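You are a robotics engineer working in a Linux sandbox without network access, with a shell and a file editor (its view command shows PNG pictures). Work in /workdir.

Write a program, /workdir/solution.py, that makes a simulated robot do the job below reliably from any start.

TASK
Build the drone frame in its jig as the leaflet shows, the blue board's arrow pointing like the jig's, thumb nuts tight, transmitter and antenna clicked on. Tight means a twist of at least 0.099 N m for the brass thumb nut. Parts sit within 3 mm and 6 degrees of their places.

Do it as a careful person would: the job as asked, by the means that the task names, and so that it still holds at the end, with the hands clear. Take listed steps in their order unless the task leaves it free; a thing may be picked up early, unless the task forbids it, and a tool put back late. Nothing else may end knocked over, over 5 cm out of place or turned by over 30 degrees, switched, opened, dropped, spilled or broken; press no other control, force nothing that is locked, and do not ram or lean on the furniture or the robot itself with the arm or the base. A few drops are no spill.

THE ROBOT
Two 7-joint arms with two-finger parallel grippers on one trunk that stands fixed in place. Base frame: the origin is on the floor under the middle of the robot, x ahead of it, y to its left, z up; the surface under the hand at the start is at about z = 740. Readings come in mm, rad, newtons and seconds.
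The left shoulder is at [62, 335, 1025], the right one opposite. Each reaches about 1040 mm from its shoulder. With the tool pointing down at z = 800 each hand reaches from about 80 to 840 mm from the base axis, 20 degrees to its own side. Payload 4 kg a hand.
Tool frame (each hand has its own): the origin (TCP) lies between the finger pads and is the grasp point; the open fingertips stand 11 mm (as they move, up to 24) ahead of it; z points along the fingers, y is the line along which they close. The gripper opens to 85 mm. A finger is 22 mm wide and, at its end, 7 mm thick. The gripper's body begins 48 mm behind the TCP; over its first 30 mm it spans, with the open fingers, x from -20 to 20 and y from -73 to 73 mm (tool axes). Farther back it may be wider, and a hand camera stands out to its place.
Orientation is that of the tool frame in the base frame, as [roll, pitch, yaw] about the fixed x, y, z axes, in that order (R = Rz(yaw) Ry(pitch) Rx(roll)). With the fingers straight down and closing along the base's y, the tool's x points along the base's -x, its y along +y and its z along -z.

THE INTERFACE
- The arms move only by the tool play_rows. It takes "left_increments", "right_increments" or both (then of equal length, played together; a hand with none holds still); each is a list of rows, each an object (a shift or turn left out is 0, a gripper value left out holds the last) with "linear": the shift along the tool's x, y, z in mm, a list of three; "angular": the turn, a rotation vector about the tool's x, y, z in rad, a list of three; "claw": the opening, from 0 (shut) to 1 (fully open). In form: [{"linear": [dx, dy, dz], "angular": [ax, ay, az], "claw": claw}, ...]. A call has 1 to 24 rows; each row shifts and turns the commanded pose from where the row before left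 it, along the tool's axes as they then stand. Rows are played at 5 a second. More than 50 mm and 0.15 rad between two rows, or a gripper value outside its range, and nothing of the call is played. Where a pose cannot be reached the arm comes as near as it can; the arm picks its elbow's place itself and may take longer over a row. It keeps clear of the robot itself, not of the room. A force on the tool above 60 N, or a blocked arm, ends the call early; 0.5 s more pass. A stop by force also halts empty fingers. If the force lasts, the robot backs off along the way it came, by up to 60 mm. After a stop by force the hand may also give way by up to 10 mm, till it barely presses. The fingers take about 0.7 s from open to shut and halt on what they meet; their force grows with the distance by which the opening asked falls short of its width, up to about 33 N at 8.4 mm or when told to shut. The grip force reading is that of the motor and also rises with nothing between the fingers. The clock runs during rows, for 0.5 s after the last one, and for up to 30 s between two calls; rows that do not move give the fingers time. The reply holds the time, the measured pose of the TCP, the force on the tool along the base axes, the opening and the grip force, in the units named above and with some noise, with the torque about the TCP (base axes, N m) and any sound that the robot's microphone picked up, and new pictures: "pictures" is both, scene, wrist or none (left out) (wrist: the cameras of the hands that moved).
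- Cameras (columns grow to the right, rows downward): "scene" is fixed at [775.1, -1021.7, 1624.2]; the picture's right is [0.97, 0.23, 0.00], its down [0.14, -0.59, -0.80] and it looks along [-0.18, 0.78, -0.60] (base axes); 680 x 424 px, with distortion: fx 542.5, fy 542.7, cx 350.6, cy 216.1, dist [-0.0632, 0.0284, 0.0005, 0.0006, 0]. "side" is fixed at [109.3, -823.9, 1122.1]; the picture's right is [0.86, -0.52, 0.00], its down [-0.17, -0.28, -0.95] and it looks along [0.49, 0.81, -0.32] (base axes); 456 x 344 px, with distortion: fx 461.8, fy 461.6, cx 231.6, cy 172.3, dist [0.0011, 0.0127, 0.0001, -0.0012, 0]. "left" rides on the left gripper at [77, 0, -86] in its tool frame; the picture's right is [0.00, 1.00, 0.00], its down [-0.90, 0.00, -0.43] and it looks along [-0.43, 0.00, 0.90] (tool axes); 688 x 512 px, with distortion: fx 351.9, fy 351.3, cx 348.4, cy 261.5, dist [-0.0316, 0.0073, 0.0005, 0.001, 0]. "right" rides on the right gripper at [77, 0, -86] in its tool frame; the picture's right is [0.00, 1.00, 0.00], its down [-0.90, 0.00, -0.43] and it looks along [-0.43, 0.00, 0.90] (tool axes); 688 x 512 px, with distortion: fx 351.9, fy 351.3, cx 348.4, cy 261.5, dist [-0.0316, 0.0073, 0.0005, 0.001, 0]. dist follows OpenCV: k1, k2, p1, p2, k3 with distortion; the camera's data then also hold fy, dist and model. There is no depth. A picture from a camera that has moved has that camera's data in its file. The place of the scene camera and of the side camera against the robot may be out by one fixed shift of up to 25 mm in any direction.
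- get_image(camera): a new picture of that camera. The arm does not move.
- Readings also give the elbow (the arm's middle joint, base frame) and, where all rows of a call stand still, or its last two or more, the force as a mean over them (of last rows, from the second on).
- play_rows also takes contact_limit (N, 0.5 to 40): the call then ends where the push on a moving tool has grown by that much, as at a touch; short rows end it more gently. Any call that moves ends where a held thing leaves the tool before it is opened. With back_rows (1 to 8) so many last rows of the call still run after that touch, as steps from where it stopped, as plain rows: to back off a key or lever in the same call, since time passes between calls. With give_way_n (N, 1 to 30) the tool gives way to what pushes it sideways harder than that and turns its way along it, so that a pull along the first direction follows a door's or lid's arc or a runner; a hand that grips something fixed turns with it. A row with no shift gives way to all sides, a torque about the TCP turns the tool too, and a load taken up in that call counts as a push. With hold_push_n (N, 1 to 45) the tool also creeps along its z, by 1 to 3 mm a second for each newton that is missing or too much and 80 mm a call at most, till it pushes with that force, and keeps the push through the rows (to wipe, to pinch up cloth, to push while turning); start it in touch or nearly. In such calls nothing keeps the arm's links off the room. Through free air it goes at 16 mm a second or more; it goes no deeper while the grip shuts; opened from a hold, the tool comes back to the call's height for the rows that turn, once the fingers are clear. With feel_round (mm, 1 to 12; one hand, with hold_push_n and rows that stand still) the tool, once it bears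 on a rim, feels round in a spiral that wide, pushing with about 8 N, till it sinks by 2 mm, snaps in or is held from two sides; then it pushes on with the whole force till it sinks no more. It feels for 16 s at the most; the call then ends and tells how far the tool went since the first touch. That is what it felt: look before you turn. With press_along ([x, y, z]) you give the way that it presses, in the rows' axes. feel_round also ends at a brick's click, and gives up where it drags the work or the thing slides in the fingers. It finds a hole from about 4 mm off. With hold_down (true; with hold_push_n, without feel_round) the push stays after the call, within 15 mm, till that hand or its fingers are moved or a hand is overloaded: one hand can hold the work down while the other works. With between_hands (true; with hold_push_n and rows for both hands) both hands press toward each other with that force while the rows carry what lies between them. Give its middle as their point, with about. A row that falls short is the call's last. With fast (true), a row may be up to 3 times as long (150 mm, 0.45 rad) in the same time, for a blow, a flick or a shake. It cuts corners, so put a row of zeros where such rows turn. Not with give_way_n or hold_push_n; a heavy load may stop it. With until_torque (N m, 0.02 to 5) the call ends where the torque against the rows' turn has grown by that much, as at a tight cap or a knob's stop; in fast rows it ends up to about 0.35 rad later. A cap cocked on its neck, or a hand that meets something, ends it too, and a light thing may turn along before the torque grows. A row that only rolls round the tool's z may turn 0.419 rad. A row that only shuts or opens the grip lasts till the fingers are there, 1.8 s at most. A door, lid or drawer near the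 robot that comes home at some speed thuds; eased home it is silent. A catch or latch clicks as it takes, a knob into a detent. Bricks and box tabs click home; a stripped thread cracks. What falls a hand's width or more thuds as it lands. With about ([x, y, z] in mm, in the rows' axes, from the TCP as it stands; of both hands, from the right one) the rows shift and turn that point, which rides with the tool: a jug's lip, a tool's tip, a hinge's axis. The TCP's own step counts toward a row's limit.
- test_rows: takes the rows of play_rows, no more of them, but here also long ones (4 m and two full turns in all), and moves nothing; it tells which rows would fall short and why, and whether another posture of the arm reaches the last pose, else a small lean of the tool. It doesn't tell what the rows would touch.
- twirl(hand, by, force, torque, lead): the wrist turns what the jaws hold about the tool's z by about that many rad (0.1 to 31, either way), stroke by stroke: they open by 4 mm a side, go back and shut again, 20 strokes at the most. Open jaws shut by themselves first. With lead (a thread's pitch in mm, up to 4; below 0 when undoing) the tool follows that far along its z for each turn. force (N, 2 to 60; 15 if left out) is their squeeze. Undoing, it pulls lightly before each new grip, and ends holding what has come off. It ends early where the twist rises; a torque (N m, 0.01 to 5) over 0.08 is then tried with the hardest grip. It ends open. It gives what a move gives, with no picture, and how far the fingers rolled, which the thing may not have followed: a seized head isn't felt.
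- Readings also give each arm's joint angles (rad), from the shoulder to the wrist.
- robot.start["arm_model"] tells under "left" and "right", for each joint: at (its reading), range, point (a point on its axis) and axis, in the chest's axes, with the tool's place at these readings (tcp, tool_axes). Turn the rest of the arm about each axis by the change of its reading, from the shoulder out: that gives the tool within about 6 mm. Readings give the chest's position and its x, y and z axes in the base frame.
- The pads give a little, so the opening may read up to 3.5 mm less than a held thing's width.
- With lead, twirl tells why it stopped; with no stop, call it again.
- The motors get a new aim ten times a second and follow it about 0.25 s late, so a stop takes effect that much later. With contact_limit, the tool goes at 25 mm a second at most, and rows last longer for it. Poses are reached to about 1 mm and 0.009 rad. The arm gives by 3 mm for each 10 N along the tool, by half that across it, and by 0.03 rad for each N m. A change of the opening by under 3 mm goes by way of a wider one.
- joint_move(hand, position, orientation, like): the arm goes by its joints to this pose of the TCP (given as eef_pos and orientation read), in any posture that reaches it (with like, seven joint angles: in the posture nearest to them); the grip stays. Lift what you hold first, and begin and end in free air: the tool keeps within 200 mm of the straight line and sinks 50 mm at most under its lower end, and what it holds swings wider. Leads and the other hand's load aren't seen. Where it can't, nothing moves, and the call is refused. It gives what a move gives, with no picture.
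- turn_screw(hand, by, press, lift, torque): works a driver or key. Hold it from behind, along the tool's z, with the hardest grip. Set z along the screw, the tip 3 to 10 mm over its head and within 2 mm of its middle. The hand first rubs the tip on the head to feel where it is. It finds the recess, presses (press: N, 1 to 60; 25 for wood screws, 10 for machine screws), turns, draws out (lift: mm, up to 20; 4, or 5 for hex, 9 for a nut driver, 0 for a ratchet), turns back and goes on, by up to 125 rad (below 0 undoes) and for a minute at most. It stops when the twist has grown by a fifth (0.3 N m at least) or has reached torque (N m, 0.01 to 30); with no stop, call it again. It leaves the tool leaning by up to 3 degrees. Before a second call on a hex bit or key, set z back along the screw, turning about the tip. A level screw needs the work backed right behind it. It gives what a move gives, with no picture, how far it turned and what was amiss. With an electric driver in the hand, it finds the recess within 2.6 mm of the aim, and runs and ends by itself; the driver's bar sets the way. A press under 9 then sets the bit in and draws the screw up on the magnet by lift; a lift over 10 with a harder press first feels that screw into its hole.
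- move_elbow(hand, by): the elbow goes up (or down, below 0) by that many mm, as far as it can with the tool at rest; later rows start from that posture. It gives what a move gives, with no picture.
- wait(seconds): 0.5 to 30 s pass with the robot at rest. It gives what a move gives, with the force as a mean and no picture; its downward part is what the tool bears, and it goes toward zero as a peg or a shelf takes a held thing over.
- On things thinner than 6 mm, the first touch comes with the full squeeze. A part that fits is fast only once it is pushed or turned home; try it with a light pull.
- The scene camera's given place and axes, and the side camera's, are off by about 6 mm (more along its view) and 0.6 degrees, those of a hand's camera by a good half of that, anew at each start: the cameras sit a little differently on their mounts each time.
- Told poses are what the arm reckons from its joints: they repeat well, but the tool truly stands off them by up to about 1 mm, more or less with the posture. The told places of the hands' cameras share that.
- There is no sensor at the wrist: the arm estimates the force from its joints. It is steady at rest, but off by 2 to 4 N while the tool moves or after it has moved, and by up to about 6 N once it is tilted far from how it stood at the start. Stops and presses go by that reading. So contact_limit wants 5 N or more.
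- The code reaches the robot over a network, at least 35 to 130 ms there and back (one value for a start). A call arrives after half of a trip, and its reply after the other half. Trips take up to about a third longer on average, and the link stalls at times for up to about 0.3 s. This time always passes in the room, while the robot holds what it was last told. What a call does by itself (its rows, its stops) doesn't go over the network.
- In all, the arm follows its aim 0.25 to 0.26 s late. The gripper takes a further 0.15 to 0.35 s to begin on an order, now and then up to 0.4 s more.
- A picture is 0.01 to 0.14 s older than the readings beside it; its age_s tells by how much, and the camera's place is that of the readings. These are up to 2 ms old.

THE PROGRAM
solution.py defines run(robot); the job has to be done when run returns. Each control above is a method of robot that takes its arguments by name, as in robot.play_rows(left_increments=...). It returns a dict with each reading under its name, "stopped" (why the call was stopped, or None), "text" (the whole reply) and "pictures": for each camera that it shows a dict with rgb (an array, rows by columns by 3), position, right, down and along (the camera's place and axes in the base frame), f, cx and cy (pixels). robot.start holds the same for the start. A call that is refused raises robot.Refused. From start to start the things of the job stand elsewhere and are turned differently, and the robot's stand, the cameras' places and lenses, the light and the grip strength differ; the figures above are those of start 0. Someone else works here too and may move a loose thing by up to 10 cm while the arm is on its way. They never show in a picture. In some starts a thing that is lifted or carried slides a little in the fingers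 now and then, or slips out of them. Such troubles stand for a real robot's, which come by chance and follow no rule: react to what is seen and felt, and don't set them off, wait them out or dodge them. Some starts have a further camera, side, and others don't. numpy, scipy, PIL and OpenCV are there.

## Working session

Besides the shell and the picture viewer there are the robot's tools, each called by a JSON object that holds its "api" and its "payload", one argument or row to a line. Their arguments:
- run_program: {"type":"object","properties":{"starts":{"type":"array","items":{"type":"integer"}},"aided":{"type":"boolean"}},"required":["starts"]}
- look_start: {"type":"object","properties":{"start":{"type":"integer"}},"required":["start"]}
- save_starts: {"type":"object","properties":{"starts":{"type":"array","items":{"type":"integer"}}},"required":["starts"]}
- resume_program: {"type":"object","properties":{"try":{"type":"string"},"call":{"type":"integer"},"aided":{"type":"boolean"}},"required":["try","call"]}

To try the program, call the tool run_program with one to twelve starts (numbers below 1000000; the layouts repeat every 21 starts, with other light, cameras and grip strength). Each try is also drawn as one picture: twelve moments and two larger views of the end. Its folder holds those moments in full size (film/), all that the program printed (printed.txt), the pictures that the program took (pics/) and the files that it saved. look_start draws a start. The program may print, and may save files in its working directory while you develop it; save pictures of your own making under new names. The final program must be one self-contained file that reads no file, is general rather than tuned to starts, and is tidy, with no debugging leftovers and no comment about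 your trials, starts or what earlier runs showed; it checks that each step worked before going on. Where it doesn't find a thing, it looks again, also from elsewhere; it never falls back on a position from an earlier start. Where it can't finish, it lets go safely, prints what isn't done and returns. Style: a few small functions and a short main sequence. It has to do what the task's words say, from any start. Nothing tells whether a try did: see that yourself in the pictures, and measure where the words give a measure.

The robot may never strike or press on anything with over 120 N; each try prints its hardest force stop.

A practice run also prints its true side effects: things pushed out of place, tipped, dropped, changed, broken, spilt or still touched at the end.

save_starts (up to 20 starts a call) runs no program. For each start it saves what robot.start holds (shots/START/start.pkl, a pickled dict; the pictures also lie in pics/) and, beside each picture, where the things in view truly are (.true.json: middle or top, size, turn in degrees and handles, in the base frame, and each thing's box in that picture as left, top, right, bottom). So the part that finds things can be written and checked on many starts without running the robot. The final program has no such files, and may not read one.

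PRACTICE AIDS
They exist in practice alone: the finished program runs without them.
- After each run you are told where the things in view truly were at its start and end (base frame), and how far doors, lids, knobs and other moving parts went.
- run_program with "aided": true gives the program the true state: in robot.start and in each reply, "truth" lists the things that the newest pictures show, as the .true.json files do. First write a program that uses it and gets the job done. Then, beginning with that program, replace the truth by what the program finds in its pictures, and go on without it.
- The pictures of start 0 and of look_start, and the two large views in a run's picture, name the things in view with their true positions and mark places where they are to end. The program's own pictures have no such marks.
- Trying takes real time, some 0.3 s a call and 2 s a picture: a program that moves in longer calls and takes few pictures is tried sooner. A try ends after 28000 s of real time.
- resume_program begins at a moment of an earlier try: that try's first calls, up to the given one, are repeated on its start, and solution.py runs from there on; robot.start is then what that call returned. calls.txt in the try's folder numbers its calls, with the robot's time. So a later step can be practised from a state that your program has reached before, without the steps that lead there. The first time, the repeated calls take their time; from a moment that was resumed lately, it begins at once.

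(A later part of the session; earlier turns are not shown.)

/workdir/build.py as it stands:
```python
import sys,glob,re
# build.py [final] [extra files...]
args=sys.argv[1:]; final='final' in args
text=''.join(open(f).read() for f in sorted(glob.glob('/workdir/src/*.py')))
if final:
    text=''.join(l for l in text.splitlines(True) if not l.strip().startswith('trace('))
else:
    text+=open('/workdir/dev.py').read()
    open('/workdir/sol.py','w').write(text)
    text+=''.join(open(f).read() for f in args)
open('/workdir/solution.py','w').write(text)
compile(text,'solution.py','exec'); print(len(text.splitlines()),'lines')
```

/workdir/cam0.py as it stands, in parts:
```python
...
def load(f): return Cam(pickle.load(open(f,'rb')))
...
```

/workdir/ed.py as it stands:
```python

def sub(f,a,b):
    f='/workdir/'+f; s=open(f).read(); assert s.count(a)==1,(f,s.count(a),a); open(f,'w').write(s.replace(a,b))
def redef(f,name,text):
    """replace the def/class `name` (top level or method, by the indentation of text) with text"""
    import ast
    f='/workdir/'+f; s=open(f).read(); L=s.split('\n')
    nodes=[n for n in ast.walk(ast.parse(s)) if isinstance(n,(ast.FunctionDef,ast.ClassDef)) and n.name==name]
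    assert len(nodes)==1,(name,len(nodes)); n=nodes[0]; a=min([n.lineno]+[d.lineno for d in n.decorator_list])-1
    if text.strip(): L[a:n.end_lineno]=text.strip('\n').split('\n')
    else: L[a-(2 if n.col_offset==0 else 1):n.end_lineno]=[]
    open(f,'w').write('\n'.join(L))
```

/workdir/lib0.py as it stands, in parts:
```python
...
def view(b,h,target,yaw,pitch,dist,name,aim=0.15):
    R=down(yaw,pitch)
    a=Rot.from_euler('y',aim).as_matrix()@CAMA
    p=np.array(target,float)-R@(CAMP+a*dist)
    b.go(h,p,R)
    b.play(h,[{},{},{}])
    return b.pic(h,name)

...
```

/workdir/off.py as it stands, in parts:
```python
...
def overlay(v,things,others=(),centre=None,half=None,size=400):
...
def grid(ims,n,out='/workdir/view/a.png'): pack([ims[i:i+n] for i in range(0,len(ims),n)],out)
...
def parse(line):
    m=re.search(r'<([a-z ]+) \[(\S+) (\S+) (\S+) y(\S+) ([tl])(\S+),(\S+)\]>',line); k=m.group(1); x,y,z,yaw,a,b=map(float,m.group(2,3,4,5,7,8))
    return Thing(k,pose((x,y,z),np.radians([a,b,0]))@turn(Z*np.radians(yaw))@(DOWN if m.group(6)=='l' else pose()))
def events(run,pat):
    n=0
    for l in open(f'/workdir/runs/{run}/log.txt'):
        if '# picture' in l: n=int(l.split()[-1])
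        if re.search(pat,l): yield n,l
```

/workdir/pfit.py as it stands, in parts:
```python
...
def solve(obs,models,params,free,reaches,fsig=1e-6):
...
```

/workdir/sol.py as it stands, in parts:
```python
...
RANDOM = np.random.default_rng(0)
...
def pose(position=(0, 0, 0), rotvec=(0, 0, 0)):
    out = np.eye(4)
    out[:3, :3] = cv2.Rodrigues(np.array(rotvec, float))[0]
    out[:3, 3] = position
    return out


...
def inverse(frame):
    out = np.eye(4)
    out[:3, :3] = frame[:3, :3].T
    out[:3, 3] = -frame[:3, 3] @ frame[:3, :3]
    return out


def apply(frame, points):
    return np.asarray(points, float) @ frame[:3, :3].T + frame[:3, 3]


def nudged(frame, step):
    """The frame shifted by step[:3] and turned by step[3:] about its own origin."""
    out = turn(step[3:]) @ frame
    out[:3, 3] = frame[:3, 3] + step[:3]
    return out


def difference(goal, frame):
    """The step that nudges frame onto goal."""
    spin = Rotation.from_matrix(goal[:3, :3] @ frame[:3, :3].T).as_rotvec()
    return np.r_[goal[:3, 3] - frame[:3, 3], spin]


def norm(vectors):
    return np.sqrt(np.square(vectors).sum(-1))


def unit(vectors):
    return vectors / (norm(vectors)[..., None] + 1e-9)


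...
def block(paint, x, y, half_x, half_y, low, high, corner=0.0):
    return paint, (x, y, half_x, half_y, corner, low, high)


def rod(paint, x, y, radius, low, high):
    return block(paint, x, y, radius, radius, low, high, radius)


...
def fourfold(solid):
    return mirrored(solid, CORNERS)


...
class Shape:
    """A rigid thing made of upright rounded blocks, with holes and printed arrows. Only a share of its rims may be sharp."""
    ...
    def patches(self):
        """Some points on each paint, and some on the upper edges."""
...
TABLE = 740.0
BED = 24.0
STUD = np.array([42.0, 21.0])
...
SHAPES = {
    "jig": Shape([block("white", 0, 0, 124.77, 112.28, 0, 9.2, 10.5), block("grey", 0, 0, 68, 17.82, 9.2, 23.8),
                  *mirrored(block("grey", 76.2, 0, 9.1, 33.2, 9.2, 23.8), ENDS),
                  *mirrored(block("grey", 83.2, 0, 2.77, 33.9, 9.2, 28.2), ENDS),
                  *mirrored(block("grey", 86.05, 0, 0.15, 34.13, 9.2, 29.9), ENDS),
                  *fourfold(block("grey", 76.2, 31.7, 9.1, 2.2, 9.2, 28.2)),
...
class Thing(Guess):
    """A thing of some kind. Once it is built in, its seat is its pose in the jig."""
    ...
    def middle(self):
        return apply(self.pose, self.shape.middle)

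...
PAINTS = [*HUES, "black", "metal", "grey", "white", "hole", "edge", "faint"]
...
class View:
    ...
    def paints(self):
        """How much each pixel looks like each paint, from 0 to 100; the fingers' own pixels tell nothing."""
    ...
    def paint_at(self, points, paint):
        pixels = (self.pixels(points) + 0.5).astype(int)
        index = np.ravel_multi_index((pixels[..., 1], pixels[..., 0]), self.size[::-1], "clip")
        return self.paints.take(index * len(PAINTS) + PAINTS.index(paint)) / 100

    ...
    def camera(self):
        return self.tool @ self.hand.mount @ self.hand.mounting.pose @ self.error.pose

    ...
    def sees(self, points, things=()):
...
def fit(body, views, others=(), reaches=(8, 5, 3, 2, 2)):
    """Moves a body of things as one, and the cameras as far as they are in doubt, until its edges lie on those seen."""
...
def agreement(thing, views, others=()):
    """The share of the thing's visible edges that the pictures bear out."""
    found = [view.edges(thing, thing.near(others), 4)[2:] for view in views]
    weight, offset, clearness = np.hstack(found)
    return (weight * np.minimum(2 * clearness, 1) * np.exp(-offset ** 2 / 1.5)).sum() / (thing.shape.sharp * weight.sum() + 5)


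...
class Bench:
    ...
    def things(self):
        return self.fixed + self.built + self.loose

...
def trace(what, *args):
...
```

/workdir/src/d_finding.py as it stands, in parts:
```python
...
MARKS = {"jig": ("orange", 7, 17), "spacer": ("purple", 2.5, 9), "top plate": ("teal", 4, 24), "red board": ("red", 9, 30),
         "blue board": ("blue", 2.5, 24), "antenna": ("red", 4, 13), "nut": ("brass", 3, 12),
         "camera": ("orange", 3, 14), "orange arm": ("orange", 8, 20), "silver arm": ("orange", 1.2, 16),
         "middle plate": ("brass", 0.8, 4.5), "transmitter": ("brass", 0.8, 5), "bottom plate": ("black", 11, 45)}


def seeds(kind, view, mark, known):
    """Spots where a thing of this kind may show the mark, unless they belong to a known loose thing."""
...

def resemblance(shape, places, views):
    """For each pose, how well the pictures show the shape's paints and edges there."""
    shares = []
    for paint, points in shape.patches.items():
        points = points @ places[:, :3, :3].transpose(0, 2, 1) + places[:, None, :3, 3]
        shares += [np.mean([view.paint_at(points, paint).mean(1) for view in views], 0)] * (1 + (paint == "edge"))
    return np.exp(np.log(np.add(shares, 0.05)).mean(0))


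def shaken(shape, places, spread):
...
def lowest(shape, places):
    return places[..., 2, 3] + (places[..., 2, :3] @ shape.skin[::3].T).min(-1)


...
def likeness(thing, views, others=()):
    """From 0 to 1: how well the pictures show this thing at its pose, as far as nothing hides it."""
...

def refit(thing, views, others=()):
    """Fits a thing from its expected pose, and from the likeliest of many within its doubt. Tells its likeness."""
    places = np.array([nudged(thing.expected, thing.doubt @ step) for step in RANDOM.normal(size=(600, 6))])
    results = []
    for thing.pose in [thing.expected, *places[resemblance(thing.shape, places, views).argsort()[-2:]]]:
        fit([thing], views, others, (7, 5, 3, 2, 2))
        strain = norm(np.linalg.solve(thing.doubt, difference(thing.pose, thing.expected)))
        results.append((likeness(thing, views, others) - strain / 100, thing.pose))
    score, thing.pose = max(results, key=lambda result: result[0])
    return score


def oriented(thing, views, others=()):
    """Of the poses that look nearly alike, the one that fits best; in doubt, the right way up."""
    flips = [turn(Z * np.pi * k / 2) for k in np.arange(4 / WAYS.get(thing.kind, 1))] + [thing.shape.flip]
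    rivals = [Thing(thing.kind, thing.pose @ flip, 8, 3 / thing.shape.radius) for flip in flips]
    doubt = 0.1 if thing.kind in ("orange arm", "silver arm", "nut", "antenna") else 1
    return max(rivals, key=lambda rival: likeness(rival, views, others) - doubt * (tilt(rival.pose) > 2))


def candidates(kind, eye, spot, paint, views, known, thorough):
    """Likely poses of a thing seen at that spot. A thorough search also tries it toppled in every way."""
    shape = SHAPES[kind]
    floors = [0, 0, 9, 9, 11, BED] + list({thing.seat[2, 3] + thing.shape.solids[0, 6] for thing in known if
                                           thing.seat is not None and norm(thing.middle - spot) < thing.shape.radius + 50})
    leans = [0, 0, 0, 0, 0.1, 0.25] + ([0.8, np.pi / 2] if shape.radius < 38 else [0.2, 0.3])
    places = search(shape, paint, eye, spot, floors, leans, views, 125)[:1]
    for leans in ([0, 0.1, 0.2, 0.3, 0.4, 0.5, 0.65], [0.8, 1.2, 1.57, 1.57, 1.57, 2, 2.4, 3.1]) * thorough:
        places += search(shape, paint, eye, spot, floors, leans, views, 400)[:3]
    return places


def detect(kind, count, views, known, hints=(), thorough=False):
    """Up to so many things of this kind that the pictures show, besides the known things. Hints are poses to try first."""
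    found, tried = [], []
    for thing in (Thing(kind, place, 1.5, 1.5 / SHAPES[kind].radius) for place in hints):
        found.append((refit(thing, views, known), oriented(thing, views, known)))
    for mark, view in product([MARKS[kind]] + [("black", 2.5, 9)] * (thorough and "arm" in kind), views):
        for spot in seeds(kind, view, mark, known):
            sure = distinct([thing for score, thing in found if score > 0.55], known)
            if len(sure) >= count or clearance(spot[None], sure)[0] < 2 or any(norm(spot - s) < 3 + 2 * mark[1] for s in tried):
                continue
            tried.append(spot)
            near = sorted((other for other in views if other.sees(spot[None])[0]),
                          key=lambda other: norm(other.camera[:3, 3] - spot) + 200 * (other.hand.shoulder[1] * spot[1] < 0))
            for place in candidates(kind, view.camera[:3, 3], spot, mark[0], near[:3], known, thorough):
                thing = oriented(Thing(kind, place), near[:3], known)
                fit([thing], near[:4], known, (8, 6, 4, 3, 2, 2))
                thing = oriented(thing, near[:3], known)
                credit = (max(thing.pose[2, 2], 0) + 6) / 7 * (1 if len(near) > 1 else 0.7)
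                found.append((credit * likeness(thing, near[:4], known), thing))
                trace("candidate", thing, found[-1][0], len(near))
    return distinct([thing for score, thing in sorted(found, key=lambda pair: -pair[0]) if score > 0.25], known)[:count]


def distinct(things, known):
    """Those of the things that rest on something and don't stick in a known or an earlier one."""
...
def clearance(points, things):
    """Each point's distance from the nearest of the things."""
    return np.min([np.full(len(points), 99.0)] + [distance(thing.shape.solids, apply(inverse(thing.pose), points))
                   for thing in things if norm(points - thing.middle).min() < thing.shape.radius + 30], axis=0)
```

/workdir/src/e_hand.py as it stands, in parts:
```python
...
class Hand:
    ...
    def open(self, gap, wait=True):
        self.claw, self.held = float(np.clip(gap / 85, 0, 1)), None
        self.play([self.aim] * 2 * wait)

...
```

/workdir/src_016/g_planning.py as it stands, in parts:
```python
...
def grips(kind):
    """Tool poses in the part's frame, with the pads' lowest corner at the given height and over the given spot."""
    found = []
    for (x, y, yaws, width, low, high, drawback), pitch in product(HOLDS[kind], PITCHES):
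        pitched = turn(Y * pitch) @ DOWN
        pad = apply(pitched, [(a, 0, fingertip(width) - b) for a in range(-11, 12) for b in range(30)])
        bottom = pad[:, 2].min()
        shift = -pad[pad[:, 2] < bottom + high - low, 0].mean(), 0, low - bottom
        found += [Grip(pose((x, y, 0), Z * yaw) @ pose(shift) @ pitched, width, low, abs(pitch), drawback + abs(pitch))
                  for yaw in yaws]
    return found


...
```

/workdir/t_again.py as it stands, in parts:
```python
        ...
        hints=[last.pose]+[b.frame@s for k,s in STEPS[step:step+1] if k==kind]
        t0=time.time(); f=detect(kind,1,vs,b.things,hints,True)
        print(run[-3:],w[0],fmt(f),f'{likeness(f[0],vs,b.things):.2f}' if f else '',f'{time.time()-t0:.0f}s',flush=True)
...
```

View /workdir/view/a.png

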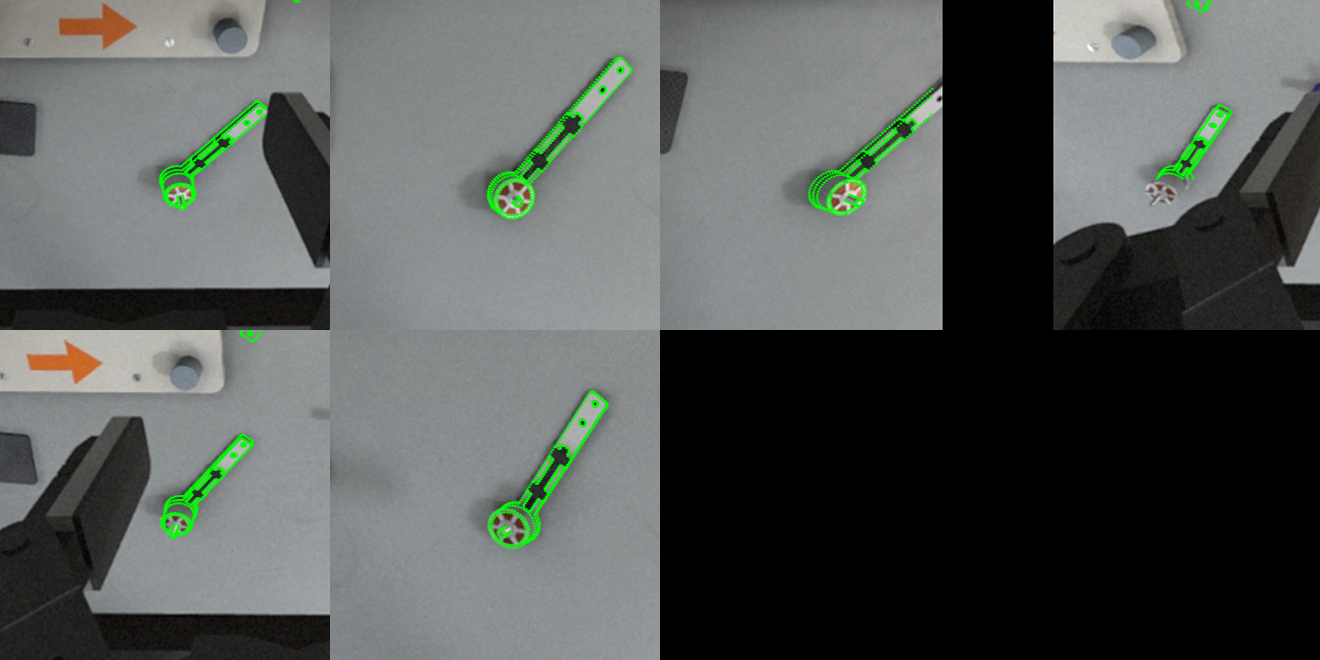

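```bash
cd /workdir && export OMP_NUM_THREADS=1 OPENBLAS_NUM_THREADS=1; python - <<'E'
from ed import *
f='src/d_finding.py'
sub(f,'''"bottom plate": ("black", 11, 45)}
''','''"bottom plate": ("black", 11, 45)}
STRAPS = ("black", 3, 9)
TWINS = {"orange arm": "silver arm", "silver arm": "orange arm"}
''')
redef(f,'seeds','''
def seeds(kind, mark, view, known):
    """Spots where a thing of this kind may show the mark, but for those that belong to a known thing."""
    (paint, thinnest, thickest), eye = mark, view.camera[:3, 3]
    mask = cv2.morphologyEx(np.uint8(view.paints[..., PAINTS.index(paint)] > 35), cv2.MORPH_CLOSE, np.ones((7, 7)))
    depth = cv2.distanceTransform(mask, cv2.DIST_L2, 3)
    smooth = cv2.GaussianBlur(depth, (0, 0), 2)
    rows, columns = np.nonzero((smooth == cv2.dilate(smooth, np.ones((17, 17)))) & (depth > 0))
    spots = view.spot(np.c_[columns, rows], TABLE + 4 + SHAPES[kind].patches[paint][:, 2].mean())
    widths = depth[rows, columns] * apply(inverse(view.camera), spots)[:, 2] / view.focal[0]
    on_table = (spots[:, 0] > 200) & (spots[:, 0] < 1080) & (np.abs(spots[:, 1]) < view.hand.edge + 10)
    spots = spots[(widths > thinnest) & (widths < thickest) & on_table]
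    covers = [thing for thing in known if thing.kind not in ("jig", "top plate") and thing.seat is None]
    theirs = np.vstack([-1e4 * X] + [apply(thing.pose, thing.shape.patches.get(paint, np.zeros((0, 3)))) for thing in known])
    return [(paint, eye, spot) for spot in spots[view.sees(spots, covers)]
            if norm(np.cross(theirs - eye, unit(spot - eye))).min() > 4]
''')
redef(f,'resemblance','''
def resemblance(shape, places, views, paints=None):
    """For each pose, how well the pictures show the shape's paints and edges there."""
    shares = []
    for paint in paints or shape.patches:
        points = shape.patches[paint] @ places[:, :3, :3].transpose(0, 2, 1) + places[:, None, :3, 3]
        shares += [np.mean([view.paint_at(points, paint).mean(1) for view in views], 0)] * (1 + (paint == "edge"))
    return np.exp(np.log(np.add(shares, 0.05)).mean(0))
''')
redef(f,'search','''
def search(shape, seed, floors, leans, views, trials):
    """For each lean, the pose that fits the pictures best of those with the seed's paint on its ray; the best first."""
    (paint, eye, spot), count, brood = seed, trials * len(leans), 20
    angles = np.c_[RANDOM.uniform(-np.pi, np.pi, count), np.repeat(leans, trials), RANDOM.uniform(-np.pi, np.pi, count)]
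    toppled = min(leans) > 0.7
    if toppled and shape.radius > 60:
        angles[:, 0] = np.pi * (angles[:, 0] > 0) + RANDOM.normal(0, 0.25, count)
    places = np.tile(pose(), (count, 1, 1))
    places[:, :3, :3] = Rotation.from_euler("zxz", angles).as_matrix()
    heights = TABLE + RANDOM.choice(floors, count) - lowest(shape, places)
    marks = np.einsum("nij,nj->ni", places[:, :3, :3], RANDOM.choice(shape.patches[paint], count))
    places[:, :3, 3] = eye + np.outer(heights + marks[:, 2] - eye[2], spot - eye) / (spot - eye)[2] - marks
    for size in np.geomspace(2 + shape.radius / 8, 0.7, 14):
        scores = resemblance(shape, places, views, (paint, "edge") * toppled) * (lowest(shape, places) > TABLE - 5)
        scores = (scores * (places[:, 2, 2] + 12) / 13).reshape(len(leans), -1)
        best = places.reshape(len(leans), -1, 4, 4)[np.arange(len(leans)), scores.argmax(1)]
        if scores.max() < 0.3 - size / 100:
            return []
        places = shaken(shape, np.repeat(best, brood, 0), size)
        places[::brood] = best
    return [best[k] for k in np.argsort(-scores.max(1)) if scores[k].max() > max(0.34, 0.9 * scores.max())]
''')
redef(f,'refit','''
def refit(thing, views, others=()):
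    """Fits a thing from its expected pose, and from the likeliest of many within its doubt. Tells its likeness."""
    starts, results = [thing.expected], []
    for best in np.zeros((2, 6)):
        for size, count in ((1, 200), (0.5, 80), (0.25, 60)):
            steps = np.r_[[best], best + size * RANDOM.normal(size=(count, 6))]
            places = np.array([nudged(thing.expected, thing.doubt @ step) for step in steps])
            best = steps[np.argmax(resemblance(thing.shape, places, views) - norm(steps) / 100)]
        starts.append(nudged(thing.expected, thing.doubt @ best))
    for thing.pose in starts:
        fit([thing], views, others, (7, 5, 3, 2, 2))
        strain = norm(np.linalg.solve(thing.doubt, difference(thing.pose, thing.expected)))
        results.append((likeness(thing, views, others) - strain / 100, thing.pose))
    score, thing.pose = max(results, key=lambda result: result[0])
    fit([thing], views, others, (3, 2))
    return score
''')
sub(f,'''doubt = 0.1 if thing.kind in ("orange arm", "silver arm", "nut", "antenna") else 1''','''doubt = 0.05 if thing.kind in (*TWINS, "nut", "antenna") else 1''')
redef(f,'candidates','''
def candidates(kind, seed, views, known, thorough):
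    """Things that may be at a seed, with their scores. A thorough search also tries them toppled in every way."""
    shape, spot = SHAPES[kind], seed[2]
    views = sorted((view for view in views if view.sees(spot[None])[0]),
                   key=lambda view: norm(view.camera[:3, 3] - spot) + 200 * (view.hand.shoulder[1] * spot[1] < 0))[:4]
    floors = [0, 0, 9, 11, BED, *{thing.seat[2, 3] + thing.shape.solids[0, 6] for thing in known
                                  if thing.seat is not None and norm(thing.middle - spot) < thing.shape.radius + 50}]
    leans = [0, 0, 0, 0, 0.1, 0.25] + ([0.8, 1.57] if shape.radius < 38 else [0.2, 0.3])
    places = search(shape, seed, floors, leans, views[:3], 125)[:1]
    for leans in ([0, 0.1, 0.2, 0.3, 0.4, 0.5, 0.65], [0.8, 1.2, 1.57, 1.57, 1.57, 2, 2.4, 2.4, 3]) * thorough:
        places += search(shape, seed, floors, leans, views[:3], 400)[:2]
    for place in places:
        thing = oriented(Thing(kind, place), views[:3], known)
        fit([thing], views, known, (8, 6, 4, 3, 2, 2))
        yield scored(thing, views, known)


def scored(thing, views, known):
    """The thing the right way round, after its score: less if it is toppled or seen only once, none if its twin fits better."""
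    thing = oriented(thing, views[:3], known)
    score = likeness(thing, views, known)
    if thing.kind in TWINS and likeness(Thing(TWINS[thing.kind], thing.pose), views, known) > score:
        score = 0
    trace("candidate", thing, score, len(views))
    return score * (max(thing.pose[2, 2], 0) + 6) / 7 * (1 if len(views) > 1 else 0.7), thing
''')
redef(f,'detect','''
def detect(kind, count, views, known, hints=()):
    """Up to so many things of this kind besides the known things. Hints are poses to try first, and to search round."""
    found, tried = [], []
    for thing in (Thing(kind, place, 2, 1.5 / SHAPES[kind].radius) for place in hints):
        if near := [view for view in views if view.sees(thing.middle[None])[0]][-4:]:
            refit(thing, near, known)
            found.append(scored(thing, near, known))
    for mark in [MARKS[kind]] + [STRAPS] * bool(hints and kind in TWINS):
        queue, tried = [seed for view in views for seed in seeds(kind, mark, view, known)], []
        for seed in sorted(queue, key=lambda seed: sum(norm(seed[2] - hint[:3, 3]) for hint in hints[:1])):
            sure = distinct([thing for score, thing in found if score > 0.55 - 0.1 * bool(hints and tried)], known)
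            if len(sure) < count and clearance(seed[2][None], sure)[0] > 2 \\
                    and all(norm(seed[2] - spot) > 3 + 2 * mark[1] for spot in tried):
                tried.append(seed[2])
                found += candidates(kind, seed, views, known, bool(hints) and len(tried) < 9)
    return distinct([thing for score, thing in sorted(found, key=lambda pair: -pair[0]) if score > 0.25], known)[:count]
''')
sub(f,'''    found, tried = [], []
    for thing in (Thing''','''    found = []
    for thing in (Thing''')
sub('t_again.py','hints,True)','hints)')
E
python build.py; (timeout 560 python t_again.py 105:241.1:363.6 106:294.1:662.2 110:455.2:486.1:589.2 112:349.7 114:889.3:941.5 )
```

```text
1461 lines
105 241.1 [<orange arm [608.26 58.15 806.21 y-44.0 t16.9,15.0]>] 0.51 4s
105 363.6 [<orange arm [594.20 75.52 767.32 y-52.4 t60.0,-72.9]>] 0.41 10s
106 294.1 [<orange arm [577.28 -87.24 820.70 y-140.6 t26.2,-19.4]>] 0.62 4s
106 662.2 [<orange arm [577.27 -87.30 820.59 y-140.7 t26.1,-19.6]>] 0.59 4s
110 455.2 [<silver arm [617.56 91.74 809.29 y138.6 t-15.0,-19.7]>] 0.54 27s
110 486.1 [<silver arm [643.57 89.47 777.50 y157.3 t-3.1,-16.4]>] 0.54 7s
110 589.2 []  0s
112 349.7 []  21s
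114 889.3 [<spacer [687.02 70.72 751.47 y-94.1 t84.1,-33.1]>] 0.74 1s
114 941.5 [<spacer [687.39 70.94 753.08 y37.5 t87.0,-34.8]>] 0.79 1s
```

View /workdir/view/a.png

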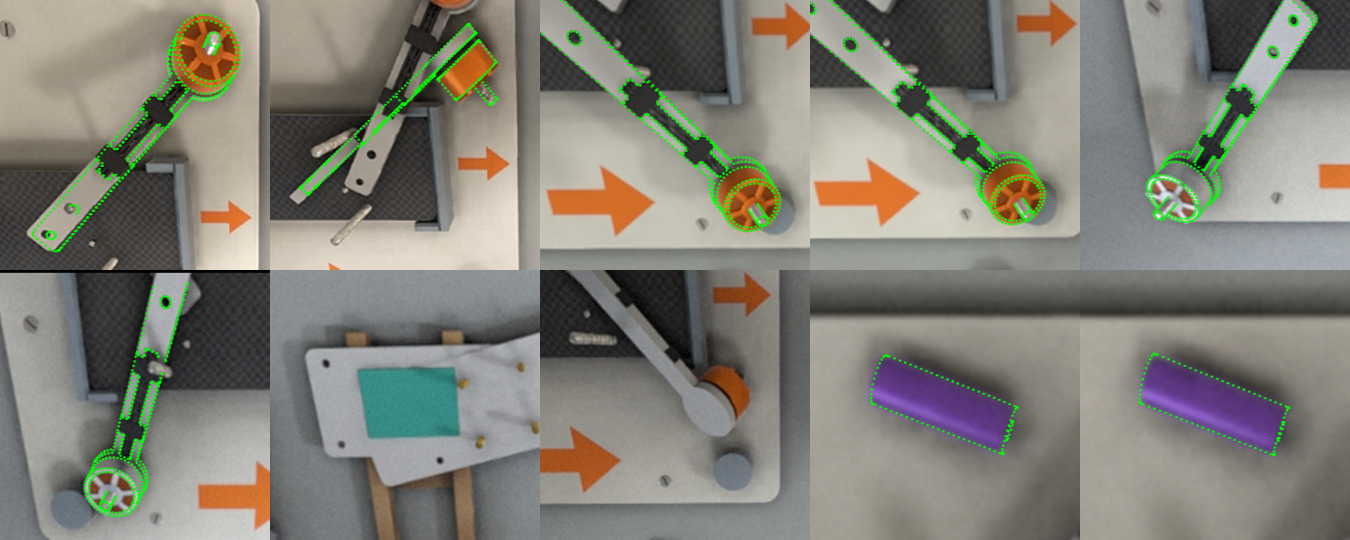

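```bash
cd /workdir && export OMP_NUM_THREADS=1 OPENBLAS_NUM_THREADS=1; cat pfit.py; python - <<'E'
from off import *
from scipy.optimize import minimize
# pad height from multi-view of the seated top plate
for run,ns in (('017_start114',[n-k for n,l in list(events('017_start114',' again '))[-12:-11] for k in (0,1,2)]),):
    n0=[n for n,l in events(run,' DROP <top')][0]
    pick=[n for n,l in events(run,' located <top')]; P=[parse(l).pose for n,l in events(run,' located <top')][-1]
    for name,vs,place in (('seated',views(run,ns),pose((588.1,99.54,803.65),Z*np.radians(-90.6))),('pick',views(run,pick),P)):
        for h in (3,3.5,4,4.5,5):
            out=[]
            for d in (0,-.15,-.3,-.45):
                SHAPES['top plate']=Shape([block("grey", 0, 0, 52.1, 28.1, 0, 2, 5.4), block("teal", 0, 0, 26.07+d, 18.15+d, 2, h, 0.5),*fourfold(rod("hole", *STUD, 2.1, 0, 2))])
                t=Thing('top plate',place,2,.02); fit([t],vs,(),(4,3,2,2,2)); out.append(f'{agreement(t,vs):.3f} z{t.pose[2,3]:.1f}')
            print(name,h,out)
E
```

```text
from off import *
import inspect
def defaults(f): return {k:float(v.default) for k,v in inspect.signature(f).parameters.items()}
def observe(v,thing,alts,reach,others=()):
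    """edge residuals + derivative wrt alternative shapes"""
    eye=apply(inverse(thing.pose),v.camera[:3,3]); rows=thing.shape.edges(eye); i=np.nonzero(rows[:,9]>0)[0]
    i=i[v.sees(apply(thing.pose,rows[i,:3]+.15*rows[i,6:9]),[thing,*others])]
    points,across,weight,offset,clear=v.edges(thing,others,reach); lev=v.levers(points,across); cam=v.camera
    bycam=-np.c_[lev@cam[:3,:3],np.cross(points-cam[:3,3],lev)@cam[:3,:3]]
    byp=np.array([((a.edges(eye)[i,:3]-rows[i,:3])@thing.pose[:3,:3].T*lev).sum(1)/1e-5 for a in alts]).reshape(len(alts),len(i)).T
    byf=((v.pixels(points)-v.centre)*across).sum(1)
    return np.c_[lev,np.cross(points-thing.pose[:3,3],lev)],bycam,byp,byf,weight*clear/(1+(4*offset/reach)**2),offset
def solve(obs,models,params,free,reaches,fsig=1e-6):
    # obs: (view, thing, modelname, others)
    keys=[(m,k) for m in free for k in free[m]]
    gs=list(dict.fromkeys([g for v,t,m,o in obs for g in (t,v.error,v.hand.mounting)])); hs=list(dict.fromkeys(o[0].hand for o in obs))
    n0=len(keys)+len(hs); slot={g:n0+6*i+np.arange(6) for i,g in enumerate(gs)}; n=n0+6*len(gs)
    for h in hs: h.df=getattr(h,'df',0.)
    for reach in reaches:
        shapes={m:models[m](**params[m]) for m in models}; alts={m:[models[m](**{**params[m],k:params[m][k]+1e-5}) for k in free.get(m,[])] for m in models}
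        tr=np.r_[np.full(len(keys),1.),np.full(len(hs),fsig**-2.),np.concatenate([g.trust for g in gs])]
        H=np.diag(tr); b=tr*np.r_[np.zeros(len(keys)),[-h.df for h in hs],np.concatenate([difference(g.expected,g.pose) for g in gs])]; res={}
        for v,t,m,o in obs:
            t.shape=shapes[m]; A,C,P,F,w,off=observe(v,t,alts[m],reach,o); J=np.c_[A,C,C,P,F]
            idx=np.r_[slot[t],slot[v.error],slot[v.hand.mounting],[keys.index((m,k)) for k in free.get(m,[])],len(keys)+hs.index(v.hand)].astype(int)
            H[np.ix_(idx,idx)]+=J.T@(J*w[:,None]); b[idx]+=J.T@(w*off); res.setdefault(m,[]).extend(abs(off[w>.05]))
        st=np.linalg.solve(H,b)
        for g in gs: g.pose=nudged(g.pose,st[slot[g]])
        for i,(m,k) in enumerate(keys): params[m][k]+=st[i]
        for i,h in enumerate(hs): h.df+=st[len(keys)+i]
        for v in dict.fromkeys(o[0] for o in obs): v.focal=v.focal*(1+st[len(keys)+hs.index(v.hand)])
    print({m:round(float(np.median(r)),3) for m,r in res.items()})
    for m in free: print(m,', '.join(f'{k}={params[m][k]:.2f}' for k in free[m]))
seated 3 ['0.803 z803.4', '0.817 z803.6', '0.803 z803.7', '0.768 z803.7']
seated 3.5 ['0.789 z803.2', '0.811 z803.4', '0.804 z803.5', '0.778 z803.7']
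seated 4 ['0.774 z803.1', '0.798 z803.2', '0.799 z803.4', '0.781 z803.5']
seated 4.5 ['0.750 z803.1', '0.777 z803.1', '0.786 z803.3', '0.781 z803.4']
seated 5 ['0.727 z803.3', '0.758 z803.2', '0.773 z803.2', '0.772 z803.3']
pick 3 ['0.883 z751.9', '0.894 z752.0', '0.873 z752.0', '0.828 z752.0']
pick 3.5 ['0.860 z751.7', '0.885 z751.8', '0.882 z751.9', '0.858 z752.0']
pick 4 ['0.822 z751.7', '0.852 z751.7', '0.862 z751.8', '0.853 z751.9']
pick 4.5 ['0.782 z751.7', '0.809 z751.7', '0.829 z751.8', '0.833 z751.8']
pick 5 ['0.748 z751.8', '0.776 z751.8', '0.803 z751.8', '0.810 z751.8']
```

```bash
cd /workdir && export OMP_NUM_THREADS=1 OPENBLAS_NUM_THREADS=1; python - <<'E'
import json,glob
for s in (1,2,5,7,10,12,16,17,18,19):
    T={}
    for f in glob.glob(f'/workdir/shots/{s}/**/*.true.json',recursive=True):
        d=json.load(open(f)); d=d if isinstance(d,list) else d.get('things',d)
        for t in (d if isinstance(d,list) else [dict(v,name=k) for k,v in d.items()]):
            if 'plate' in t['name'] and 'bottom' not in t['name']: T[t['name']]={k:v for k,v in t.items() if k not in('name','box')}
    print(s,str(T)[:420])
E
python - <<'E'
from off import *
run='017_start110'
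n=[n for n,l in events(run,' again ') if l.split()[0]=='589.2'][0]
grid([overlay(v,[],centre=np.array([715,310,755.]),half=75*350/norm(v.camera[:3,3]-(715,310,755)),size=450) for v in views(run,[n-4,n-3,n])],3)
E
```

```text
1 {'middle plate': {'centre': [633.0, 220.0, 765.0], 'size': [158.0, 56.0, 22.0], 'yaw': 23.0, 'tilt': 1, 'foot_top_z': [753.0, 777.0]}, 'top plate': {'centre': [659.0, 242.0, 754.0], 'size': [104.0, 56.0, 4.0], 'yaw': -78.0, 'tilt': 0, 'foot_top_z': [752.0, 756.0]}}
2 {'middle plate': {'centre': [677.0, 335.0, 764.0], 'size': [158.0, 56.0, 22.0], 'yaw': -163.0, 'tilt': 1, 'foot_top_z': [753.0, 776.0]}, 'top plate': {'centre': [722.0, 372.0, 754.0], 'size': [104.0, 56.0, 4.0], 'yaw': -91.0, 'tilt': 0, 'foot_top_z': [752.0, 756.0]}}
5 {'middle plate': {'centre': [716.0, 281.0, 765.0], 'size': [158.0, 56.0, 22.0], 'yaw': 104.0, 'tilt': 0, 'foot_top_z': [753.0, 777.0]}, 'top plate': {'centre': [716.0, 330.0, 754.0], 'size': [104.0, 56.0, 4.0], 'yaw': -89.0, 'tilt': 0, 'foot_top_z': [752.0, 756.0]}}
7 {'middle plate': {'centre': [724.0, 339.0, 764.0], 'size': [158.0, 56.0, 22.0], 'yaw': -18.0, 'tilt': 0, 'foot_top_z': [753.0, 776.0]}, 'top plate': {'centre': [764.0, 332.0, 754.0], 'size': [104.0, 56.0, 4.0], 'yaw': -103.0, 'tilt': 0, 'foot_top_z': [752.0, 756.0]}}
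10 {'middle plate': {'centre': [585.0, 260.0, 765.0], 'size': [158.0, 56.0, 22.0], 'yaw': -164.0, 'tilt': 1, 'foot_top_z': [753.0, 777.0]}, 'top plate': {'centre': [599.0, 308.0, 754.0], 'size': [104.0, 56.0, 4.0], 'yaw': -81.0, 'tilt': 0, 'foot_top_z': [752.0, 756.0]}}
12 {'middle plate': {'centre': [719.0, 130.0, 764.0], 'size': [158.0, 56.0, 22.0], 'yaw': 132.0, 'tilt': 5, 'foot_top_z': [749.0, 780.0]}, 'top plate': {'centre': [752.0, 189.0, 754.0], 'size': [104.0, 56.0, 4.0], 'yaw': -86.0, 'tilt': 0, 'foot_top_z': [752.0, 756.0]}}
16 {'middle plate': {'centre': [592.0, 265.0, 765.0], 'size': [158.0, 56.0, 22.0], 'yaw': -86.0, 'tilt': 0, 'foot_top_z': [753.0, 776.0]}, 'top plate': {'centre': [607.0, 250.0, 754.0], 'size': [104.0, 56.0, 4.0], 'yaw': -79.0, 'tilt': 0, 'foot_top_z': [752.0, 756.0]}}
17 {'middle plate': {'centre': [676.0, 174.0, 765.0], 'size': [158.0, 56.0, 22.0], 'yaw': -34.0, 'tilt': 1, 'foot_top_z': [753.0, 777.0]}, 'top plate': {'centre': [677.0, 218.0, 754.0], 'size': [104.0, 56.0, 4.0], 'yaw': -85.0, 'tilt': 0, 'foot_top_z': [752.0, 756.0]}}
18 {'middle plate': {'centre': [761.0, 112.0, 765.0], 'size': [158.0, 56.0, 22.0], 'yaw': 98.0, 'tilt': 1, 'foot_top_z': [753.0, 777.0]}, 'top plate': {'centre': [747.0, 156.0, 754.0], 'size': [104.0, 56.0, 4.0], 'yaw': -94.0, 'tilt': 0, 'foot_top_z': [752.0, 756.0]}}
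19 {'middle plate': {'centre': [683.0, 186.0, 764.0], 'size': [158.0, 56.0, 22.0], 'yaw': -134.0, 'tilt': 3, 'foot_top_z': [749.0, 778.0]}, 'top plate': {'centre': [732.0, 249.0, 756.0], 'size': [104.0, 56.0, 4.0], 'yaw': -87.0, 'tilt': 4, 'foot_top_z': [750.0, 762.0]}}
```

View /workdir/view/a.png

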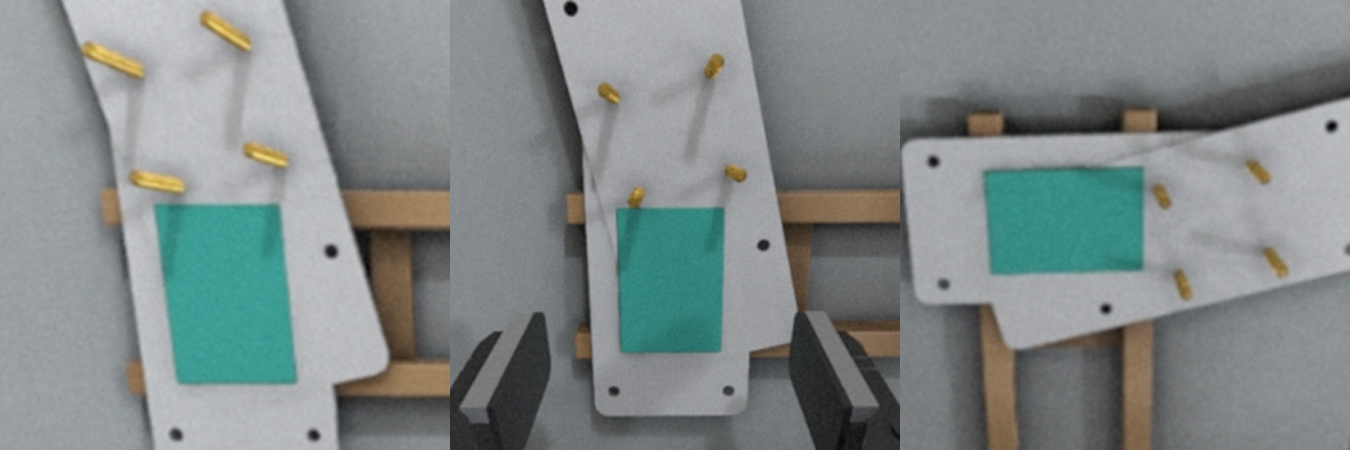

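```bash
cd /workdir && export OMP_NUM_THREADS=1 OPENBLAS_NUM_THREADS=1; python - <<'E'
from off import *
ims=[]
for run,c in (('010_start124',(710,215,755.)),('010_start117',(735,160,755.))):
    c=np.array(c); vs=sorted([v for v in views(run) if v.sees(c[None])[0]],key=lambda v:norm(v.camera[:3,3]-c))[:3]
    ims+=[overlay(v,[],centre=c,half=100*350/norm(v.camera[:3,3]-c),size=430) for v in vs]
grid(ims,3)
E
```

```text
(no output)
```

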